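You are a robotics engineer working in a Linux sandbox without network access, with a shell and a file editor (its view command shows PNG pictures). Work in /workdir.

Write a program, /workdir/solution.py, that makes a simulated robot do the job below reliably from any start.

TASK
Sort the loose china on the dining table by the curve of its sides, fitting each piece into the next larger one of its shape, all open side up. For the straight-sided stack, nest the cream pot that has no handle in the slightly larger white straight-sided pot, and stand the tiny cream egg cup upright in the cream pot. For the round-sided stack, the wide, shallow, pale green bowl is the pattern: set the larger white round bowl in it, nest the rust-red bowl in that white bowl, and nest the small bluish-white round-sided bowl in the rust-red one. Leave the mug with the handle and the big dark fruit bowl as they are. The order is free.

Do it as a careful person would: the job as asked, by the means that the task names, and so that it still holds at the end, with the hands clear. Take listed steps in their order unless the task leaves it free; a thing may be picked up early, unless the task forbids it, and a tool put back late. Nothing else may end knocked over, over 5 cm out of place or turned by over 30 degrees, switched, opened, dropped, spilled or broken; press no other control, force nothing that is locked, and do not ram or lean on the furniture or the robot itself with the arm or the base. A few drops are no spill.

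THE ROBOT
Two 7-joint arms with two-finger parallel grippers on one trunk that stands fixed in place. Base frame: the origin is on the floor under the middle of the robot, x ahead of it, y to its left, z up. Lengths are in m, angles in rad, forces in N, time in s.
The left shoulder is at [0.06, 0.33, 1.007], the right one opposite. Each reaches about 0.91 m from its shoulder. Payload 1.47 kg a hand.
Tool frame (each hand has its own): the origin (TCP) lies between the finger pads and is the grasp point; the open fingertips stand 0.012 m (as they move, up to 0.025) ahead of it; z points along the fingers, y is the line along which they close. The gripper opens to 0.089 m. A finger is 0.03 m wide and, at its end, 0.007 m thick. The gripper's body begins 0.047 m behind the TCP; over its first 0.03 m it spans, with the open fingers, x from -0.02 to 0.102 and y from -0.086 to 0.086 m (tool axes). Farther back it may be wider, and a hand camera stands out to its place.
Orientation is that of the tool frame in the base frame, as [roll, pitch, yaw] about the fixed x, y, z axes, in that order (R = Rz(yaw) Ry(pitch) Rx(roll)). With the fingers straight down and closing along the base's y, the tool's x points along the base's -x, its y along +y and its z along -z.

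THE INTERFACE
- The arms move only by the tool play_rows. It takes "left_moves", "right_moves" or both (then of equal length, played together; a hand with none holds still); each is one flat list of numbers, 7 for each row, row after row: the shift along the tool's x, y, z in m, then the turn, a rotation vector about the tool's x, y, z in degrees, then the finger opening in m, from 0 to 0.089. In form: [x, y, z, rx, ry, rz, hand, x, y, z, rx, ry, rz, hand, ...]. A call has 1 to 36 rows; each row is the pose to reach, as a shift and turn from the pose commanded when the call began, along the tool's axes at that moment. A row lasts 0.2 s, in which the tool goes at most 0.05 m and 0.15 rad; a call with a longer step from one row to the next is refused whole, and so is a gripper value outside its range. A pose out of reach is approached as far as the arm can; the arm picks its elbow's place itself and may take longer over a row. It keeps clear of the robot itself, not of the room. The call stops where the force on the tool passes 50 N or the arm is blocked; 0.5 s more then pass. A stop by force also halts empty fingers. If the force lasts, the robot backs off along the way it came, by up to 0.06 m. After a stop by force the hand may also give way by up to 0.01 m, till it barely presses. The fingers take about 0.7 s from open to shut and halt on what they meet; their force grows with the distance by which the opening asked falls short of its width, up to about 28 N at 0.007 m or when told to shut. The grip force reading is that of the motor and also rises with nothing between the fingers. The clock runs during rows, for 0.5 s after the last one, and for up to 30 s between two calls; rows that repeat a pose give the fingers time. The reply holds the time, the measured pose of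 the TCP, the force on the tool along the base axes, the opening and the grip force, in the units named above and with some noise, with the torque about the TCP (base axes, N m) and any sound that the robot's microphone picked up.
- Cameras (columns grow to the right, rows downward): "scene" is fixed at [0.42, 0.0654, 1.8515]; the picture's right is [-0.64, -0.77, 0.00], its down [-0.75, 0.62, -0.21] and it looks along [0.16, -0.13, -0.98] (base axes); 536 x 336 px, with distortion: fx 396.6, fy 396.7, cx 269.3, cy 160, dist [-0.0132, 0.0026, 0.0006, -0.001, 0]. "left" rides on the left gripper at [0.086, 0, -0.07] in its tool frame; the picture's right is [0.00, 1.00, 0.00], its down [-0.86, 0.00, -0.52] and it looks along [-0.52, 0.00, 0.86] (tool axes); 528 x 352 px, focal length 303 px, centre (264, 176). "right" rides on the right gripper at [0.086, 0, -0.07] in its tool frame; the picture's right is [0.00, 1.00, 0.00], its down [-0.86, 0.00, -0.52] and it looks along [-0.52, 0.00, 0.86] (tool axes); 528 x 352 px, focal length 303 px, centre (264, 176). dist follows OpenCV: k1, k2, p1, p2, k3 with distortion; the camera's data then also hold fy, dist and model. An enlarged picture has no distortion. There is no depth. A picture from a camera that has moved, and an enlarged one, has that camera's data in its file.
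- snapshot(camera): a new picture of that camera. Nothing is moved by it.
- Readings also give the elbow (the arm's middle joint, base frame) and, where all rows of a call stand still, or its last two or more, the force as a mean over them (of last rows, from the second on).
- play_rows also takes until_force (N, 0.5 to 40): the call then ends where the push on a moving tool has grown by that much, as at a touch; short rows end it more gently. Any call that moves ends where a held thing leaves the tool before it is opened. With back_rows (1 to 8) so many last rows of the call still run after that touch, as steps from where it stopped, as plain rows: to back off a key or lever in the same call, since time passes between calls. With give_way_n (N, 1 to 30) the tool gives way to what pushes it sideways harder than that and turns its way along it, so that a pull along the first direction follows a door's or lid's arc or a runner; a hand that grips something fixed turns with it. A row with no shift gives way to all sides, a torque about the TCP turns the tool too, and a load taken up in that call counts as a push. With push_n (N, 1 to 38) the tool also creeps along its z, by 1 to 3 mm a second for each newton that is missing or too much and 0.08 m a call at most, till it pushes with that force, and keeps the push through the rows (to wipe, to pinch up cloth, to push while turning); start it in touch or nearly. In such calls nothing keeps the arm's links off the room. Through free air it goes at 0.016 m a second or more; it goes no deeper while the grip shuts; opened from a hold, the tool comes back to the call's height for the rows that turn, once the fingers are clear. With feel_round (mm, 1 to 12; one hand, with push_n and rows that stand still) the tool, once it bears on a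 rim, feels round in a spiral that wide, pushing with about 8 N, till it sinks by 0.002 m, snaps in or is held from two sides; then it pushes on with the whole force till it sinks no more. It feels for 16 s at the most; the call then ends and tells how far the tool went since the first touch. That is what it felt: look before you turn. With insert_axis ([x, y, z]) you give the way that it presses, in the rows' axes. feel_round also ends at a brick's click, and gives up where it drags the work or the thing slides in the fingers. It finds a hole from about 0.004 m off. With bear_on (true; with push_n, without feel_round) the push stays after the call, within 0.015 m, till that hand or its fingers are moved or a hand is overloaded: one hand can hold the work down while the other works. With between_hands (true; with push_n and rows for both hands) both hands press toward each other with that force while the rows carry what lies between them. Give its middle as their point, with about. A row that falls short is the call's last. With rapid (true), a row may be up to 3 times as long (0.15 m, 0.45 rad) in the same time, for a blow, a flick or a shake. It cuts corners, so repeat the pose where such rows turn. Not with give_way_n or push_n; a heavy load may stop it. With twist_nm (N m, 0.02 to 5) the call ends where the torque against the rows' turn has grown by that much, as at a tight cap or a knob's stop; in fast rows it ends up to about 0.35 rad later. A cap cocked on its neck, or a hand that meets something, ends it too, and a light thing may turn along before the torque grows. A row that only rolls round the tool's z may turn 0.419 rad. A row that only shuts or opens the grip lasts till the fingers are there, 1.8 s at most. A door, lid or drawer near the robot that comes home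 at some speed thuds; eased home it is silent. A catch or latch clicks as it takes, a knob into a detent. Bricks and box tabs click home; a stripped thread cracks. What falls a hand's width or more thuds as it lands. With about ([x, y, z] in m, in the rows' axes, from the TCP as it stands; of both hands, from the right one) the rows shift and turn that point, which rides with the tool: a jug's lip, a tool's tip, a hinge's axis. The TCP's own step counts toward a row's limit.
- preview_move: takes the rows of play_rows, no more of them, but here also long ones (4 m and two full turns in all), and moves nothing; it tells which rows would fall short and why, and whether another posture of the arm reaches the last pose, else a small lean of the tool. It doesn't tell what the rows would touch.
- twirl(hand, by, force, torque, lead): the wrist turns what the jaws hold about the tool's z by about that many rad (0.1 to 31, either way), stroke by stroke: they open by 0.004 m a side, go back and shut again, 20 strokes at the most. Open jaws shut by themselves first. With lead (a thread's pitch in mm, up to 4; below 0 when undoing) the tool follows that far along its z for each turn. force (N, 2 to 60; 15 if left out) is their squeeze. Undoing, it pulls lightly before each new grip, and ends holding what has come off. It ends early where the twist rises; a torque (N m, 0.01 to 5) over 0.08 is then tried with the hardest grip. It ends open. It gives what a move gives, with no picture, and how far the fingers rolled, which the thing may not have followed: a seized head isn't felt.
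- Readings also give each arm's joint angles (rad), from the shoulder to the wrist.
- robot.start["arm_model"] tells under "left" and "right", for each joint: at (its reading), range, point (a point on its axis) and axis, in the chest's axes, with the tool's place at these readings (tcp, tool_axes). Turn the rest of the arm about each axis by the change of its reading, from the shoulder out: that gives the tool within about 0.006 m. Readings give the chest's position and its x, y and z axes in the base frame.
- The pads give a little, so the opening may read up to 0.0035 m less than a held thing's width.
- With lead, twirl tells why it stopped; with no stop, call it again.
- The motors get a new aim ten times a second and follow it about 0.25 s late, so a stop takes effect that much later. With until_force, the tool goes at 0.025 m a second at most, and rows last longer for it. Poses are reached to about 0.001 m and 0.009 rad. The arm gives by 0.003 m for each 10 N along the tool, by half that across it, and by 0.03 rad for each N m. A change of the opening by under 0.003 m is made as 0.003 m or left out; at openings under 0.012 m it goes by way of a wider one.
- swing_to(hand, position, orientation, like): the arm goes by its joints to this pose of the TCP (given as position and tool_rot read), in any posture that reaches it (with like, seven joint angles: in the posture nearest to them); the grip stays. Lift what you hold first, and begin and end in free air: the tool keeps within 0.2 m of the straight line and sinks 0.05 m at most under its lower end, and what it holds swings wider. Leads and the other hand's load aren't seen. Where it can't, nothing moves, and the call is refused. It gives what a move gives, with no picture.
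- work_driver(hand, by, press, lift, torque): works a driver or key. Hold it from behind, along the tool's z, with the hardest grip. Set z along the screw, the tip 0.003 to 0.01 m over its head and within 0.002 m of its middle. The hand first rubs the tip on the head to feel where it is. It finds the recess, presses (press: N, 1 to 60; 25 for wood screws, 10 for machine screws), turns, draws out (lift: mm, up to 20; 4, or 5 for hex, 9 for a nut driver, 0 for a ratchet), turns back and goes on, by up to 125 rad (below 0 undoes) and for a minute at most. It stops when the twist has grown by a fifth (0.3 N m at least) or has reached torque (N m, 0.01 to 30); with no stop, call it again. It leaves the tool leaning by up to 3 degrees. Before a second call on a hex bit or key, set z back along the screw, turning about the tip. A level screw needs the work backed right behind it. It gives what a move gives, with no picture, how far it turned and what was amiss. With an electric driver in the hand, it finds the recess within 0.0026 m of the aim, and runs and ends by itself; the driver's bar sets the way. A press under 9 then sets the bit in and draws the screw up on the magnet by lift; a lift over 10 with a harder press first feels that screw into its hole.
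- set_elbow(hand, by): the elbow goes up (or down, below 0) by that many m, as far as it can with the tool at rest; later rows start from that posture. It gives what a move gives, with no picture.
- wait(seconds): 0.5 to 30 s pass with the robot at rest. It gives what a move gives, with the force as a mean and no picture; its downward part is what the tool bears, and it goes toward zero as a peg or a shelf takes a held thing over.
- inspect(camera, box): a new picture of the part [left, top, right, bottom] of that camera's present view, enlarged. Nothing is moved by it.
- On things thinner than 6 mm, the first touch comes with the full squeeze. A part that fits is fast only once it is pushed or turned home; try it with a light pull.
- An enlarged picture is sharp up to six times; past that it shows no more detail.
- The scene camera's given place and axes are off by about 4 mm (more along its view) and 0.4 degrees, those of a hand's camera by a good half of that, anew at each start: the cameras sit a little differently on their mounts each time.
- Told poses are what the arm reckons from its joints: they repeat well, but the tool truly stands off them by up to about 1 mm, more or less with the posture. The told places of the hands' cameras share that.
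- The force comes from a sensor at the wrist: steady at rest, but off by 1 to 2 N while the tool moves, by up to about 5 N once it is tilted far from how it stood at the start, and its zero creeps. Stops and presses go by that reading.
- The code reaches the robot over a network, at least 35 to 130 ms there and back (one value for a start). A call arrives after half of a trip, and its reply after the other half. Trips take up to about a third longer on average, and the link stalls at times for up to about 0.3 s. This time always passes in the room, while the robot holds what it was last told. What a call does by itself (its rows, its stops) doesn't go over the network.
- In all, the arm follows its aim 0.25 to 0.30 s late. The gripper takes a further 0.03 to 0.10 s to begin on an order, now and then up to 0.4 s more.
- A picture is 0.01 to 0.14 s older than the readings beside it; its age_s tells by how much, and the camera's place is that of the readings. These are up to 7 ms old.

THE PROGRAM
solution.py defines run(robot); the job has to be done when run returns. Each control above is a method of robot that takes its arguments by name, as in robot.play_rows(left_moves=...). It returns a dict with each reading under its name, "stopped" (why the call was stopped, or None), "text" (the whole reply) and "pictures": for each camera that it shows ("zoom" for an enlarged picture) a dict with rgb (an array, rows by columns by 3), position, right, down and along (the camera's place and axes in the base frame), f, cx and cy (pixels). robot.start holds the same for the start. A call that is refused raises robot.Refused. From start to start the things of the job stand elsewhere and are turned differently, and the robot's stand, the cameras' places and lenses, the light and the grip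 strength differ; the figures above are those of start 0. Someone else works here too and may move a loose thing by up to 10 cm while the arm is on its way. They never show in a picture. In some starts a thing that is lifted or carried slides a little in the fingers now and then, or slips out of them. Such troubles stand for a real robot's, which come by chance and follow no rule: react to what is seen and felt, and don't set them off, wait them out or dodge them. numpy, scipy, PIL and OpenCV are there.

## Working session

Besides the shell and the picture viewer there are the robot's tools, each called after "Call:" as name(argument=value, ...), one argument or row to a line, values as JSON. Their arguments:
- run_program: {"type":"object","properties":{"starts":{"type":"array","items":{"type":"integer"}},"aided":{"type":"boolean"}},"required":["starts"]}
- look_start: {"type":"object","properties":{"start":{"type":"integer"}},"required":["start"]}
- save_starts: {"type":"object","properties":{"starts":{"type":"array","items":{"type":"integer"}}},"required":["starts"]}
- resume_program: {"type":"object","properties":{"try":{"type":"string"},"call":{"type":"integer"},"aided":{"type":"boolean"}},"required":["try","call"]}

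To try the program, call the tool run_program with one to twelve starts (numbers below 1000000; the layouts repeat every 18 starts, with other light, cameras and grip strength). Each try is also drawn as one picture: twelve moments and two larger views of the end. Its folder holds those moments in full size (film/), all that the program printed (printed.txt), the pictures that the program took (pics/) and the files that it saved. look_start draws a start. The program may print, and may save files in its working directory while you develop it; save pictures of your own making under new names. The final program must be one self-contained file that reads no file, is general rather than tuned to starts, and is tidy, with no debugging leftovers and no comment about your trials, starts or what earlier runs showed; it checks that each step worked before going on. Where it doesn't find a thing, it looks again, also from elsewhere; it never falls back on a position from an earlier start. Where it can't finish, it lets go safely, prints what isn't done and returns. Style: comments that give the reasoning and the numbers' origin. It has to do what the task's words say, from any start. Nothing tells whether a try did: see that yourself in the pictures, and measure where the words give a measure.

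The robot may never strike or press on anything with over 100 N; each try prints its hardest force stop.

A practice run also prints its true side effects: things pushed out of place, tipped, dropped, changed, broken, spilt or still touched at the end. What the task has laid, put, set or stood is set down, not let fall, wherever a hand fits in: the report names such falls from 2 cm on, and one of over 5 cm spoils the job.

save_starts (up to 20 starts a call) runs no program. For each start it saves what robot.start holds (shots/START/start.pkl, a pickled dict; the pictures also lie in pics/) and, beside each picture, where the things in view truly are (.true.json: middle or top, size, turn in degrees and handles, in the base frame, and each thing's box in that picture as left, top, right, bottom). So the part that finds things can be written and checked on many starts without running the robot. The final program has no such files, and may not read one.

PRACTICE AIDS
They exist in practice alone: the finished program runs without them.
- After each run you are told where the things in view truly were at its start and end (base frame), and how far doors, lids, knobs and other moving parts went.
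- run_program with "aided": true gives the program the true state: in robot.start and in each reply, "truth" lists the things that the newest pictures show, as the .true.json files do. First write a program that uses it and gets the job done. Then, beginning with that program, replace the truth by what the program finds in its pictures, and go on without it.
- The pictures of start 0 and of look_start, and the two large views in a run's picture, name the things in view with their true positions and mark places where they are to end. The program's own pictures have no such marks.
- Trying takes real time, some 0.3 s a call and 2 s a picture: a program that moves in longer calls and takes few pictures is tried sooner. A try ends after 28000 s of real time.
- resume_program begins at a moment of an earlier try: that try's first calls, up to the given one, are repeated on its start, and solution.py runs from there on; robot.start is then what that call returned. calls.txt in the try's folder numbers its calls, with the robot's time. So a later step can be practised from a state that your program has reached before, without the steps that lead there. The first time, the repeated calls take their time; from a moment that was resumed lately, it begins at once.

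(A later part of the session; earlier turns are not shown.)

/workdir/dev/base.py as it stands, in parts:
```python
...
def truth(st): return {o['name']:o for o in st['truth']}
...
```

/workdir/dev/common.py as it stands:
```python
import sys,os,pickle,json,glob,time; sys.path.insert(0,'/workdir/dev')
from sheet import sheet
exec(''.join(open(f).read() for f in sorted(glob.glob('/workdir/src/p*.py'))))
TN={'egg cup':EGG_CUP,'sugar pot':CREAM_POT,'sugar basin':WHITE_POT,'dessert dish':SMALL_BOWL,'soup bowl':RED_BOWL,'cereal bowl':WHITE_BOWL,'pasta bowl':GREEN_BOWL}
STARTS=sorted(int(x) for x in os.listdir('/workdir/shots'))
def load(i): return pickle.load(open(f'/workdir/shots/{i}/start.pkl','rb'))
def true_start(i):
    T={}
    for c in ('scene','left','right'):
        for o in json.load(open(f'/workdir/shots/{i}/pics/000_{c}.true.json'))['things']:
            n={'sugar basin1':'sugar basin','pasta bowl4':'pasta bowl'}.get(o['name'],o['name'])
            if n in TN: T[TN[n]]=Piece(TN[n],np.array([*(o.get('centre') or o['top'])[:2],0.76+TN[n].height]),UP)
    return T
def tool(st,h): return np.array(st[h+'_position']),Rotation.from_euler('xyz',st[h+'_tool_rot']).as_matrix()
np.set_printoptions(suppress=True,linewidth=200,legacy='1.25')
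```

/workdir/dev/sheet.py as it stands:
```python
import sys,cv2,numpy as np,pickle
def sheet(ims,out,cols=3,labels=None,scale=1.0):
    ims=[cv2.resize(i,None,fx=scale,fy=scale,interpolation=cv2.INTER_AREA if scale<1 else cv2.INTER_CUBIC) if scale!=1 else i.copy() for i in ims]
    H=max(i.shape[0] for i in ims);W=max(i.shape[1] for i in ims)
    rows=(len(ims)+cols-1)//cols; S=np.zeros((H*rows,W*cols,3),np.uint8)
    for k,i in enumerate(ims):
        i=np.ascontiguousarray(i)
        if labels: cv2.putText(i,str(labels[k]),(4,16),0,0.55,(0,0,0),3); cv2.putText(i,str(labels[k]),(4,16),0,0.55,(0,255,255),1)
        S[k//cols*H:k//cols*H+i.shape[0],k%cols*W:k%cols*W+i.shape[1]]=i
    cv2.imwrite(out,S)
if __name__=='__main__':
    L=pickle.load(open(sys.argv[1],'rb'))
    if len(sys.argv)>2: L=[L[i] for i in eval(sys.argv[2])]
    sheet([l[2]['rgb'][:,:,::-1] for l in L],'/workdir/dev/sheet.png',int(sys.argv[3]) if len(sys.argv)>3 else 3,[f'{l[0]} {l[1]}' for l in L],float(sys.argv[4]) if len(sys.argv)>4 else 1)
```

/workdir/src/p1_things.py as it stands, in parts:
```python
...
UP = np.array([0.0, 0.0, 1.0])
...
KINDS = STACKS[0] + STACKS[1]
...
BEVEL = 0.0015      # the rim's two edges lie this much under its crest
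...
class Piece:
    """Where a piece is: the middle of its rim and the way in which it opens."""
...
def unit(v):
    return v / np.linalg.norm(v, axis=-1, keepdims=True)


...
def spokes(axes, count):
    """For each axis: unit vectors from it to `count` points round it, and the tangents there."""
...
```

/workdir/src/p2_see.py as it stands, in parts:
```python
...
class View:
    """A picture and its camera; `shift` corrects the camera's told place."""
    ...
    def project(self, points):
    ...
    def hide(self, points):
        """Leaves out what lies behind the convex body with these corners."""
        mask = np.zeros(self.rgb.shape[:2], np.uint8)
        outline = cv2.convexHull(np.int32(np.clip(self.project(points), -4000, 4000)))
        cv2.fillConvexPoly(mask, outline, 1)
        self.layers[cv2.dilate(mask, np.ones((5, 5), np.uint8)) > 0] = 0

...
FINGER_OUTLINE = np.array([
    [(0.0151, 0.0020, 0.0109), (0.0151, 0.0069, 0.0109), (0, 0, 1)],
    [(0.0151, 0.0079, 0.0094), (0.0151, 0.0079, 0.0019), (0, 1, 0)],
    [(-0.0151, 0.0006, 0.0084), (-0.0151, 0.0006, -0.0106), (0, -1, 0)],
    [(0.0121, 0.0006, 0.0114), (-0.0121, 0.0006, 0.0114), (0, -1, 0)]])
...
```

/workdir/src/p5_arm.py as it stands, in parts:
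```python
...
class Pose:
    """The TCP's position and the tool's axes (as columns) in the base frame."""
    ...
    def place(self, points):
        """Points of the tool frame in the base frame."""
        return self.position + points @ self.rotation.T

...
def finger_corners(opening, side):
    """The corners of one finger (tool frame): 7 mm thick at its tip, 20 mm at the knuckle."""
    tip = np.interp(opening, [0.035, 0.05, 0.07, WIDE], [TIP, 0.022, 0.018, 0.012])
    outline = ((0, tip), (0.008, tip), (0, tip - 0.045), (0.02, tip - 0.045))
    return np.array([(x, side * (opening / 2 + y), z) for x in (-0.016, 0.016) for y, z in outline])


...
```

```bash
cd /workdir; grep -v 'SURVEY\|^$' runs/013_start1/printed.txt | sed 's/ q\[[^]]*\]//' | awk '/sets the rust-red/{c++} c==1' | cut -c1-175 | head -24; echo; grep -v 'SURVEY\|^$' runs/013_start10/printed.txt | sed 's/ q\[[^]]*\]//' | awk '/sets the small/{c++} c==1' | cut -c1-175 | head -24;  grep -h "fit #" runs/013_start10/printed.txt | grep rust | grep -v SURVEY | cut -c1-160
```

```text
The left arm sets the rust-red bowl in the white bowl.
  PLAN left side 1 slant 25 pick -41 put 28 cost 4.3
   #118 t166.1 play_ l 12r p[0.6645, 0.1825, 0.9143] F[0.4, 0.3, 0.3] op 0.0236 0.0 | [0.607, 0.118, 0.791] tilt 0 z [0.76, 0.821] 
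     fit #119 rust-red bowl at [0.606 0.12  0.822] moved [ 2.   2.1 -0.3] tilt 0.9 score 0.65 seen 0.83 err [-1.6  2.5  0.2] true tilt 0
   #120 t168.3 play_ l 2r p[0.6571, 0.1795, 0.8646] F[0.4, 0.3, 0.3] op 0.0236 0.0 | [0.607, 0.118, 0.791] tilt 0 z [0.76, 0.821] 
     fit #121 rust-red bowl at [0.605 0.12  0.821] moved [-0.7  0.4 -0.5] tilt 0.1 score 0.67 seen 0.86 err [-2.1  2.4 -0.3] true tilt 0
   #122 t169.6 play_ l 1r p[0.6535, 0.1779, 0.8556] F[0.5, 0.4, 0.1] op 0.0236 0.2 | [0.607, 0.118, 0.791] tilt 0 z [0.76, 0.821] 
   #123 t171.7 play_ l 7r p[0.65, 0.174, 0.8293] F[0.4, 0.3, 0.2] op 0.0236 0.0 | [0.607, 0.118, 0.791] tilt 0 z [0.76, 0.821] 
   #124 t173.0 play_ l 1r p[0.65, 0.1737, 0.8295] F[0.5, -0.5, 0.8] op 0.0076 27.9 | [0.604, 0.121, 0.791] tilt 2 z [0.758, 0.825] 
   #125 t174.2 play_ l 3r p[0.6497, 0.1738, 0.8491] F[0.4, 0.4, -2.1] op 0.0076 27.9 | [0.604, 0.121, 0.809] tilt 2 z [0.776, 0.843] 
     fit #126 rust-red bowl at [0.601 0.124 0.84 ] moved [-3.   3.2 -0.7] tilt 1.7 score 0.66 seen 0.63 err [-1.8  2.2  0.3] true tilt 2
   #127 t175.8 play_ l 3r p[0.6501, 0.174, 0.9143] F[0.6, 0.3, -2.2] op 0.0076 27.9 | [0.604, 0.122, 0.875] tilt 0 z [0.844, 0.906] 
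   #128 t177.9 play_ l 11r p[0.753, 0.1281, 0.9157] F[0.7, -0.4, 0.1] op 0.0 22.4 | [0.739, 0.14, 0.791] tilt 0 z [0.76, 0.823] stopped in row 7 (left hand): the held thing le
Trying again: the left arm was stopped: stopped in row 7 (left hand): the held thing left the tool; the commanded pose is now the measured one.
   #129 t179.2 play_ l 1r p[0.7532, 0.1282, 0.916] F[0.9, -0.2, 0.1] op 0.024 0.1 | [0.739, 0.14, 0.791] tilt 0 z [0.76, 0.821] 
   #130 t180.1 play_ l 1r p[0.753, 0.1284, 0.9196] F[0.8, -0.1, 0.1] op 0.024 0.1 | [0.739, 0.14, 0.791] tilt 0 z [0.76, 0.821] 
   #131 t182.9 swing l 0r p[0.3802, 0.5794, 1.0302] F[0.0, -0.2, 0.1] op 0.024 0.1 | [0.739, 0.14, 0.791] tilt 0 z [0.76, 0.821] 
   #138 t190.9 play_ l 23r p[0.7994, 0.0371, 0.9477] F[1.2, -0.4, 0.0] op 0.0888 0.0 
     fit #139 white bowl at [0.859 0.012 0.824] moved [-8.8 -5.1 -0.1] tilt 0.7 score 0.76 seen 1.00 err [-1.1  1.1  1.3] true tilt 0

The left arm sets the small bluish-white bowl in the rust-red bowl.
  PLAN left side -1 slant 0 pick -28 put -103 cost 0.6
   #154 t220.2 play_ l 8r p[0.5866, -0.035, 0.8985] F[0.0, -0.1, -0.4] op 0.024 0.1 | [0.619, 0.038, 0.783] tilt 0 z [0.76, 0.806] 
     fit #155 small bluish-white bowl at [0.623 0.038 0.807] moved [1.1 5.3 2. ] tilt 0.1 score 0.69 seen 0.92 err [ 4.1 -0.5  0.7] true tilt 0
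   #156 t221.5 play_ l 2r p[0.594, -0.0177, 0.8467] F[-0.1, -0.4, 0.1] op 0.024 0.1 | [0.619, 0.038, 0.783] tilt 0 z [0.76, 0.806] 
     fit #157 small bluish-white bowl at [0.623 0.037 0.807] moved [ 0.2 -0.2  0.3] tilt 0.1 score 0.65 seen 0.86 err [ 4.3 -0.7  1. ] true tilt 0
   #158 t223.5 play_ l 1r p[0.5948, -0.0162, 0.8398] F[0.1, -0.1, -0.3] op 0.024 0.0 | [0.619, 0.038, 0.783] tilt 0 z [0.76, 0.806] 
   #159 t225.3 play_ l 6r p[0.5978, -0.011, 0.8171] F[0.1, -0.1, -0.1] op 0.024 0.0 | [0.619, 0.038, 0.783] tilt 0 z [0.76, 0.806] 
   #160 t226.4 play_ l 1r p[0.5981, -0.0107, 0.8185] F[0.0, 0.3, 2.0] op 0.006 22.6 | [0.622, 0.037, 0.784] tilt 2 z [0.759, 0.809] 
   #161 t227.8 play_ l 3r p[0.5976, -0.0105, 0.8379] F[0.0, 0.0, -1.8] op 0.0057 22.5 | [0.622, 0.037, 0.793] tilt 5 z [0.764, 0.823] 
     fit #162 small bluish-white bowl at [0.627 0.037 0.819] moved [ 4.6 -0.5 -7.1] tilt 5.8 score 0.63 seen 0.75 err [ 4.5 -2.2  3. ] true tilt 5
   #163 t229.5 play_ l 4r p[0.5976, -0.0114, 0.9142] F[0.3, 0.0, -1.7] op 0.0057 22.3 | [0.623, 0.039, 0.868] tilt 4 z [0.84, 0.897] 
   #164 t232.7 play_ l 12r p[0.755, 0.1729, 0.9145] F[0.5, -0.7, -1.5] op 0.0057 22.8 | [0.81, 0.161, 0.868] tilt 5 z [0.839, 0.897] 
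     fit #165 small bluish-white bowl at [0.811 0.158 0.894] moved [ 1.3  1.9 -6.8] tilt 4.9 score 0.66 seen 0.75 err [-0.5 -2.4  3.3] true tilt 5
     fit #165 rust-red bowl at [0.805 0.153 0.835] moved [-5.7 -2.5  0.2] tilt 0.1 score 0.80 seen 0.55 err [-4.1 -7.5 -0.3] true tilt 0
   #166 t234.2 play_ l 1r p[0.7524, 0.1667, 0.91] F[-0.3, -0.8, -1.3] op 0.0057 22.8 | [0.811, 0.153, 0.869] tilt 0 z [0.845, 0.892] 
   #167 t237.9 play_ l 19r p[0.7511, 0.1669, 0.8583] F[-0.1, -0.8, 0.5] op 0.0057 23.5 | [0.81, 0.153, 0.817] tilt 0 z [0.793, 0.84] stopped in row 15 (left hand): the force o
Putting it back: the small bluish-white bowl does not go down into its place.
   #168 t239.2 play_ l 3r p[0.7516, 0.1677, 0.9171] F[-0.3, -0.9, -1.3] op 0.0057 22.6 | [0.81, 0.155, 0.876] tilt 1 z [0.852, 0.899] 
   #169 t242.2 play_ l 12r p[0.5934, -0.0142, 0.9152] F[0.4, 0.2, -2.0] op 0.0057 22.1 | [0.621, 0.039, 0.874] tilt 1 z [0.85, 0.898] 
   #170 t243.1 play_ l 1r p[0.5939, -0.0152, 0.9159] F[0.0, 0.0, -2.1] op 0.0057 23.0 | [0.622, 0.038, 0.875] tilt 0 z [0.851, 0.898] 
   #171 t248.7 play_ l 24r p[0.5933, -0.014, 0.8238] F[0.0, -0.1, -1.8] op 0.0057 21.9 | [0.621, 0.04, 0.784] tilt 2 z [0.758, 0.81] stopped in row 24 (left hand): the force o
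   #172 t249.8 play_ l 1r p[0.5927, -0.0144, 0.8243] F[-0.3, -0.1, -0.3] op 0.0147 0.0 | [0.621, 0.04, 0.783] tilt 0 z [0.76, 0.806] 
   #173 t252.8 play_ l 8r p[0.5764, -0.0461, 0.9011] F[0.0, 0.0, -0.5] op 0.0147 0.0 | [0.621, 0.04, 0.783] tilt 0 z [0.76, 0.806] 
     fit #101 rust-red bowl at [0.6   0.242 0.821] moved [1.1 4.2 0.3] tilt 1.0 score 0.63 seen 0.92 err [ 3.9  1.7 -0.9] true tilt 0
     fit #103 rust-red bowl at [0.6   0.241 0.822] moved [-0.1 -0.9  1. ] tilt 0.3 score 0.65 seen 0.86 err [3.6 1.1 0.2] true tilt 0
     fit #108 rust-red bowl at [0.602 0.242 0.84 ] moved [ 2.3  1.6 -0.3] tilt 2.2 score 0.62 seen 0.64 err [2.7 1.3 1.7] true tilt 2
     fit #111 rust-red bowl at [0.814 0.155 0.902] moved [ 2.2 -3.5 -2.8] tilt 1.6 score 0.59 seen 0.69 err [2.1 2.3 1.4] true tilt 2
     fit #116 rust-red bowl at [0.808 0.17  0.838] moved [-4.2 13.1  3.4] tilt 3.4 score 0.69 seen 0.92 err [-0.6  7.7  2.9] true tilt 0
     fit #125 rust-red bowl at [0.811 0.156 0.84 ] moved [ 4.1 -3.   4.8] tilt 1.1 score 0.70 seen 1.00 err [ 1.8 -4.4  4.6] true tilt 0
     fit #152 rust-red bowl at [0.811 0.156 0.84 ] moved [ 4.1 -3.1  4.6] tilt 1.5 score 0.71 seen 1.00 err [ 1.8 -4.3  4.4] true tilt 0
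     fit #165 rust-red bowl at [0.805 0.153 0.835] moved [-5.7 -2.5  0.2] tilt 0.1 score 0.80 seen 0.55 err [-4.1 -7.5 -0.3] true tilt 0
     fit #184 rust-red bowl at [0.812 0.163 0.839] moved [5.3 4.5 3.7] tilt 0.5 score 0.71 seen 1.00 err [2.9 2.2 3.9] true tilt 0
     fit #197 rust-red bowl at [0.806 0.155 0.835] moved [-6.1 -8.3  0.3] tilt 0.3 score 0.78 seen 0.56 err [-3.3 -5.9 -0.2] true tilt 0
     fit #217 rust-red bowl at [0.808 0.157 0.838] moved [ 3.7 -1.7  2.5] tilt 1.5 score 0.71 seen 1.00 err [ 2.6 -3.4  2.8] true tilt 0
     fit #230 rust-red bowl at [0.803 0.154 0.835] moved [-4.9 -2.8  0.1] tilt 0.2 score 0.79 seen 0.51 err [-3.  -6.6 -0.4] true tilt 0
     fit #249 rust-red bowl at [0.806 0.158 0.839] moved [ 4.1 -1.7  3.6] tilt 1.2 score 0.71 seen 1.00 err [ 3.2 -3.8  3.9] true tilt 0
     fit #262 rust-red bowl at [0.803 0.153 0.835] moved [-2.4 -4.4  0.1] tilt 0.1 score 0.80 seen 0.51 err [ 0.3 -8.6 -0.4] true tilt 0
     fit #282 rust-red bowl at [0.806 0.158 0.84 ] moved [ 4.1 -1.2  4.4] tilt 1.2 score 0.70 seen 1.00 err [ 2.9 -3.4  4.8] true tilt 0
     fit #295 rust-red bowl at [0.804 0.153 0.835] moved [-1.9 -5.8  0.3] tilt 0.1 score 0.82 seen 0.51 err [ 0.4 -9.4 -0.2] true tilt 0
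```

View /workdir/runs/013_start1/film.png

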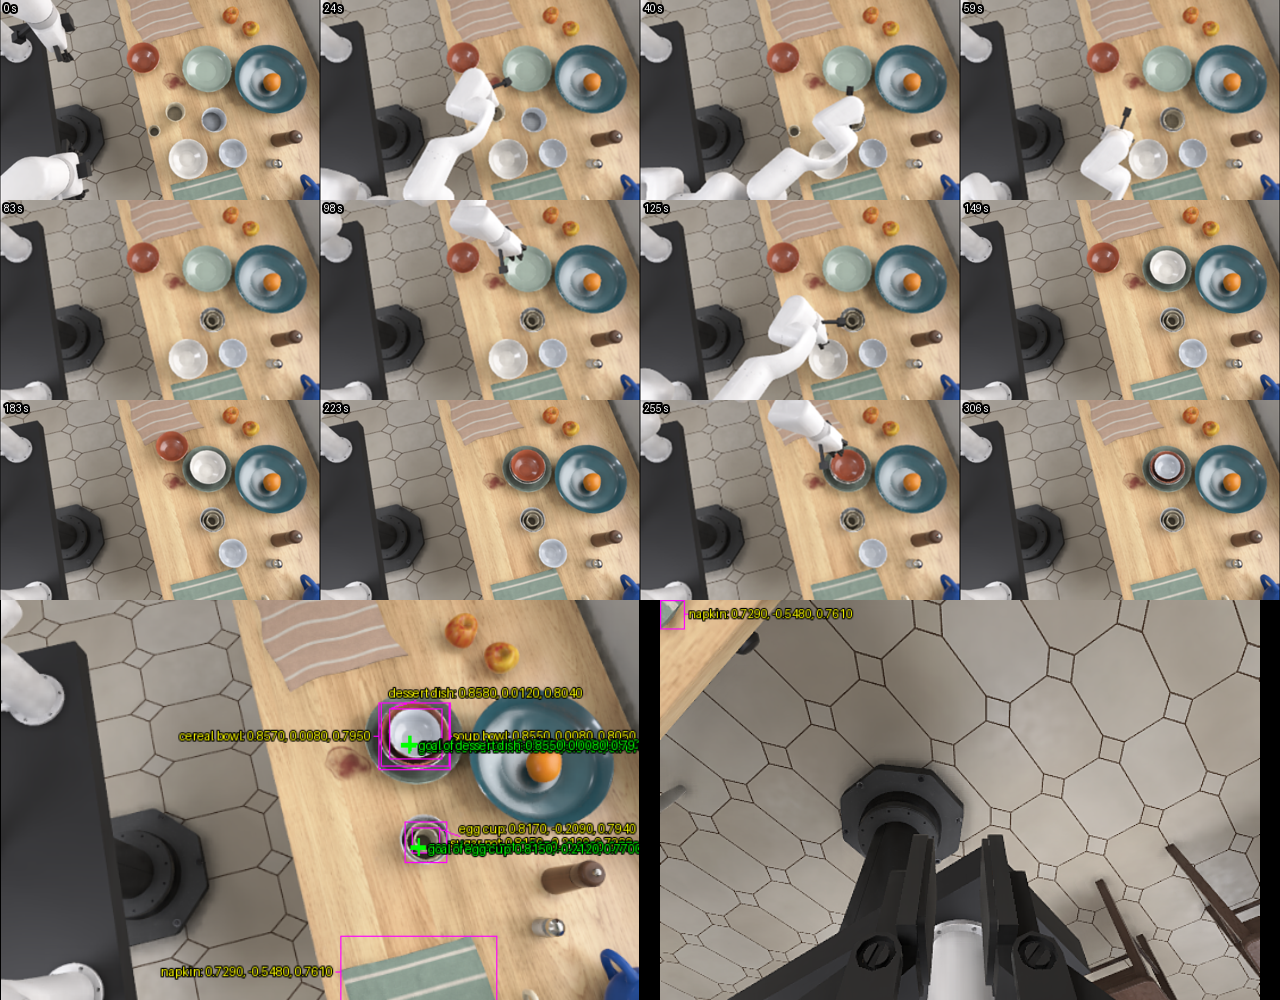

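```bash
cd /workdir/dev; cat > logs.py <<'EOF'
from common import *
KN={k.name:k for k in KINDS}
def unpack(p): return {**p,'rgb':cv2.imdecode(p['rgb'],1)[:,:,::-1]}
def true_piece(truth,kind):
    for n,o in truth.items():
        if TN.get(n) is kind and o.get('centre'): return o
def hand_fits(run):
    """every fit made in a hand picture: dict with picture, readings, truth"""
    L=pickle.load(open(run+'/log.pkl','rb')); st={}; out=[]; pic=None; k=0
    for l in L:
        if l['call']=='fit':
            if l['origin'][2]<1.5: out.append({**l,'pic':pic,'cam':cam,'st':dict(st),'run':run,'second':k>0}); k+=1
        else:
            st.update({a:b for a,b in l['rep'].items() if a!='pictures'})
            if l['call']=='snapshot': cam=l['args']['camera']; pic=l['rep']['pictures'][cam]; k=0
    return out
def view_of(f):
    p=unpack(f['pic']); v=View(p,f['origin']-p['position']); pose=Pose(*tool(f['st'],f['cam']))
    for s in(1,-1): v.hide(pose.place(finger_corners(f['st'][f['cam']+'_opening'],s)))
    return v,pose
def draw(img,v,piece,col,sc=1):
    o=spokes(piece.axis,60)[0]
    for p in v.project(piece.centre+piece.kind.radius*o-BEVEL*piece.axis): cv2.circle(img,tuple(np.int32((p+.5)*sc)),1,col,-1)
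EOF
cat > t_err.py <<'EOF'
from logs import *
for run in sorted(glob.glob('/workdir/runs/'+sys.argv[1]+'*')):
    F=hand_fits(run)
    for h in('left','right'):
        E=[];E2=[]
        for f in F:
            o=true_piece(f['truth'],KN[f['kind']])
            if f['cam']!=h or not o or o['tilt']>0 or o['foot_top_z'][0]>0.761 or f['score']<.45: continue
            p,R=tool(f['st'],h); e=(f['fit'][0]-np.r_[o['centre'][:2],o['foot_top_z'][1]])*1e3
            E.append(e@R); sh=(f['origin']-f['pic']['position'])@R*1e3
        if E: print(run[-10:],h[0],len(E),'tool err mean',np.mean(E,0).round(1),'sd',np.std(E,0).round(1),'shift',sh.round(1))
EOF
python3 t_err.py 01[23]
cat > t_show.py <<'EOF'
from logs import *
F=hand_fits(glob.glob('/workdir/runs/'+sys.argv[1])[0]); ims=[];lab=[]
for f in F:
    if f'{f["n"]}{"b" if f["second"] else ""}' in sys.argv[2].split(','):
        v,pose=view_of(f); sc=1.4; img=cv2.resize(np.uint8(v.rgb[:,:,::-1]),None,fx=sc,fy=sc,interpolation=cv2.INTER_CUBIC); k=KN[f['kind']]
        draw(img,v,Piece(k,*f['fit']),(0,255,255),sc); o=true_piece(f['truth'],k)
        if o and o['tilt']<2: draw(img,v,Piece(k,np.r_[o['centre'][:2],o['centre'][2]+k.height/2],UP),(0,255,0),sc)
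        ims.append(img); lab.append(f"{f['n']} {f['kind']} {f['score']:.2f}")
sheet(ims,'sheet.png',2,lab)
EOF
python3 t_show.py 013_start10 116,125,165b,295b
```

```text
012_start0 l 6 tool err mean [-2.1 -1.5 -0.5] sd [0.8 0.8 0.5] shift [-0.5 -1.6 -1.8]
012_start0 r 7 tool err mean [-0.2 -0.9 -1.1] sd [1.  0.3 0.7] shift [ 0.8 -1.1  0.5]
013_start1 l 6 tool err mean [-2.3 -0.6 -1.1] sd [1.1 1.3 0.5] shift [-2.7  0.9 -0.5]
013_start1 r 11 tool err mean [-0.6  0.3 -1.6] sd [0.3 0.6 0.9] shift [ 1.   1.1 -1.9]
13_start10 l 16 tool err mean [ 3.8 -1.1 -0.5] sd [0.2 1.  0.6] shift [ 3.   0.8 -4.3]
13_start10 r 8 tool err mean [ 2.5 -1.  -0.3] sd [0.7 0.5 0.4] shift [-0.8 -1.8  1.4]
13_start12 l 8 tool err mean [2.7 0.1 0.1] sd [0.8 0.6 0.9] shift [ 5.4  0.3 -4.2]
13_start12 r 8 tool err mean [ 1.7 -0.5 -0.6] sd [0.6 0.7 0.6] shift [ 0.1  0.1 -2.1]
013_start2 l 6 tool err mean [-0.6  2.  -0.4] sd [1.6 0.6 0.3] shift [-0.3  1.5 -2.4]
013_start2 r 10 tool err mean [ 1.4  1.6 -1.5] sd [0.6 0.3 0.5] shift [-0.3  1.3 -0.1]
013_start4 l 16 tool err mean [ 2.9 -2.6 -0.8] sd [1.3 1.5 0.6] shift [ 0.8 -3.4 -1.8]
013_start4 r 2 tool err mean [ 0.6 -0.3 -0.7] sd [0.7 0.4 0. ] shift [ 3.4 -2.4 -4.2]
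013_start5 l 8 tool err mean [-0.2  3.5  0.1] sd [0.8 0.4 0.5] shift [ 2.3  1.8 -1. ]
013_start5 r 8 tool err mean [ 1.2  2.  -0.8] sd [0.5 0.3 0.8] shift [ 1.1  0.8 -1. ]
```

View /workdir/dev/sheet.png

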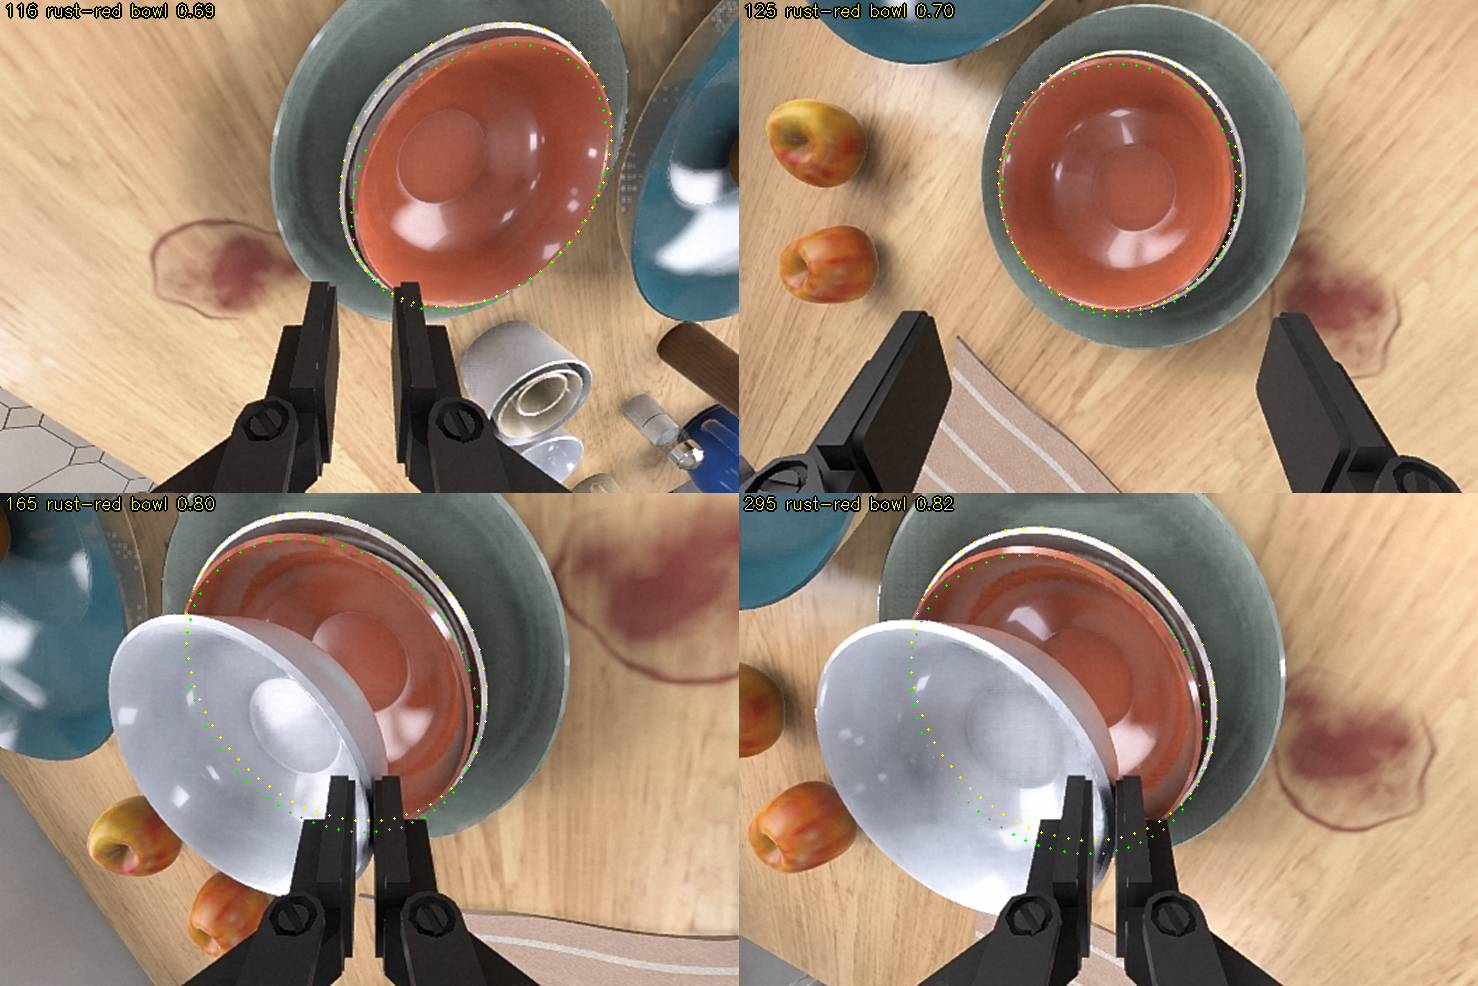

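```bash
cd /workdir/dev; cat > t_cal.py <<'EOF'
from logs import *
from scipy.optimize import least_squares
ims=[];lab=[]
for run,h in [('013_start10','left'),('013_start4','left'),('013_start5','left'),('013_start12','left'),('013_start1','left'),('013_start10','right'),('013_start1','right'),('013_start2','right')]:
    F=hand_fits('/workdir/runs/'+run); D=[]
    for f in F:
        k=KN[f['kind']]; o=true_piece(f['truth'],k)
        if f['cam']!=h or not o or o['tilt']>0 or o['foot_top_z'][0]>0.761 or f['score']<.5: continue
        p,R=tool(f['st'],h); c=f['pic']['position']; sh=(f['origin']-c)@R
        out=spokes(f['fit'][1],12)[0]; P=f['fit'][0]+k.radius*out; out2=unit(out*[1,1,0]); Q=np.r_[o['centre'][:2],0.76+k.height]+k.radius*out2
        D.append((unit((P-f['origin'])@R),(Q-c)@R))
    A=np.vstack([d[0] for d in D]); B=np.vstack([d[1] for d in D])
    def res(x):
        a=Rotation.from_rotvec(x[3:]).apply(A); b=B-x[:3]
        return np.r_[(np.cross(a,b)*1e3).ravel()]
    r=least_squares(res,np.zeros(6)); r0=least_squares(lambda x:res(np.r_[x,0,0,0]),np.zeros(3))
    print(run,h,'used',(sh*1e3).round(1),'6dof',(r.x[:3]*1e3).round(1),np.degrees(r.x[3:]).round(2),'rms',r.fun.std().round(2),'| 3dof',(r0.x*1e3).round(1),r0.fun.std().round(2))
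    s=load(int(run.split('start')[1])); pic=s['pictures'][h]; p,R=tool(s,h); sc=3
    img=cv2.resize(np.uint8(np.clip(pic['rgb'][:,:,::-1]*2.0,0,255)),None,fx=sc,fy=sc,interpolation=cv2.INTER_CUBIC)
    for shift,col in((sh,(0,255,255)),(r0.x,(0,0,255))):
        v=View(pic,R@shift)
        for m in([1,1,1],[1,-1,1]):
            for a,b,_ in FINGER_OUTLINE:
                for q in v.project(p+(np.linspace(a,b,8)+[0,s[h+'_opening']/2,0])*m@R.T): cv2.circle(img,tuple(np.int32((q+.5)*sc)),2,col,-1)
    ims.append(np.hstack([img[200*sc:345*sc,90*sc:175*sc],img[200*sc:345*sc,353*sc:438*sc]])); lab.append(run+h)
sheet(ims[:6],'sheet.png',3,lab)
EOF
python3 t_cal.py
```

```text
013_start10 left used [ 3.   0.8 -4.3] 6dof [-0.6  3.2 -2.7] [ 0.38 -0.22  0.05] rms 0.55 | 3dof [-1.3  1.9 -3. ] 0.59
013_start4 left used [ 0.8 -3.4 -1.8] 6dof [ 1.1  3.1 -0.7] [ 1.24 -0.91  0.07] rms 0.94 | 3dof [-1.8 -0.8 -1.2] 1.13
013_start5 left used [ 2.3  1.8 -1. ] 6dof [ 2.2 -1.2 -1.1] [0.16 0.08 0.11] rms 0.39 | 3dof [ 2.3 -1.9 -0.8] 0.4
013_start12 left used [ 5.4  0.3 -4.2] 6dof [ 2.4  0.3 -4.9] [0.05 0.16 0.06] rms 0.53 | 3dof [ 2.8  0.  -4.5] 0.53
013_start1 left used [-2.7  0.9 -0.5] 6dof [1.  1.6 2.1] [ 0.1  -0.54 -0.16] rms 0.94 | 3dof [-0.6  1.6  1.1] 0.99
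013_start10 right used [-0.8 -1.8  1.4] 6dof [-3.   0.2  2.3] [ 0.41 -0.17 -0.06] rms 0.39 | 3dof [-3.5 -0.8  2.1] 0.43
013_start1 right used [ 1.   1.1 -1.9] 6dof [ 2.5  0.9 -0.7] [ 0.11 -0.17 -0.07] rms 0.5 | 3dof [ 2.   0.7 -1. ] 0.51
013_start2 right used [-0.3  1.3 -0.1] 6dof [-1.8 -0.8  0.7] [-0.13  0.13 -0.09] rms 0.28 | 3dof [-1.5 -0.2  1. ] 0.29
```

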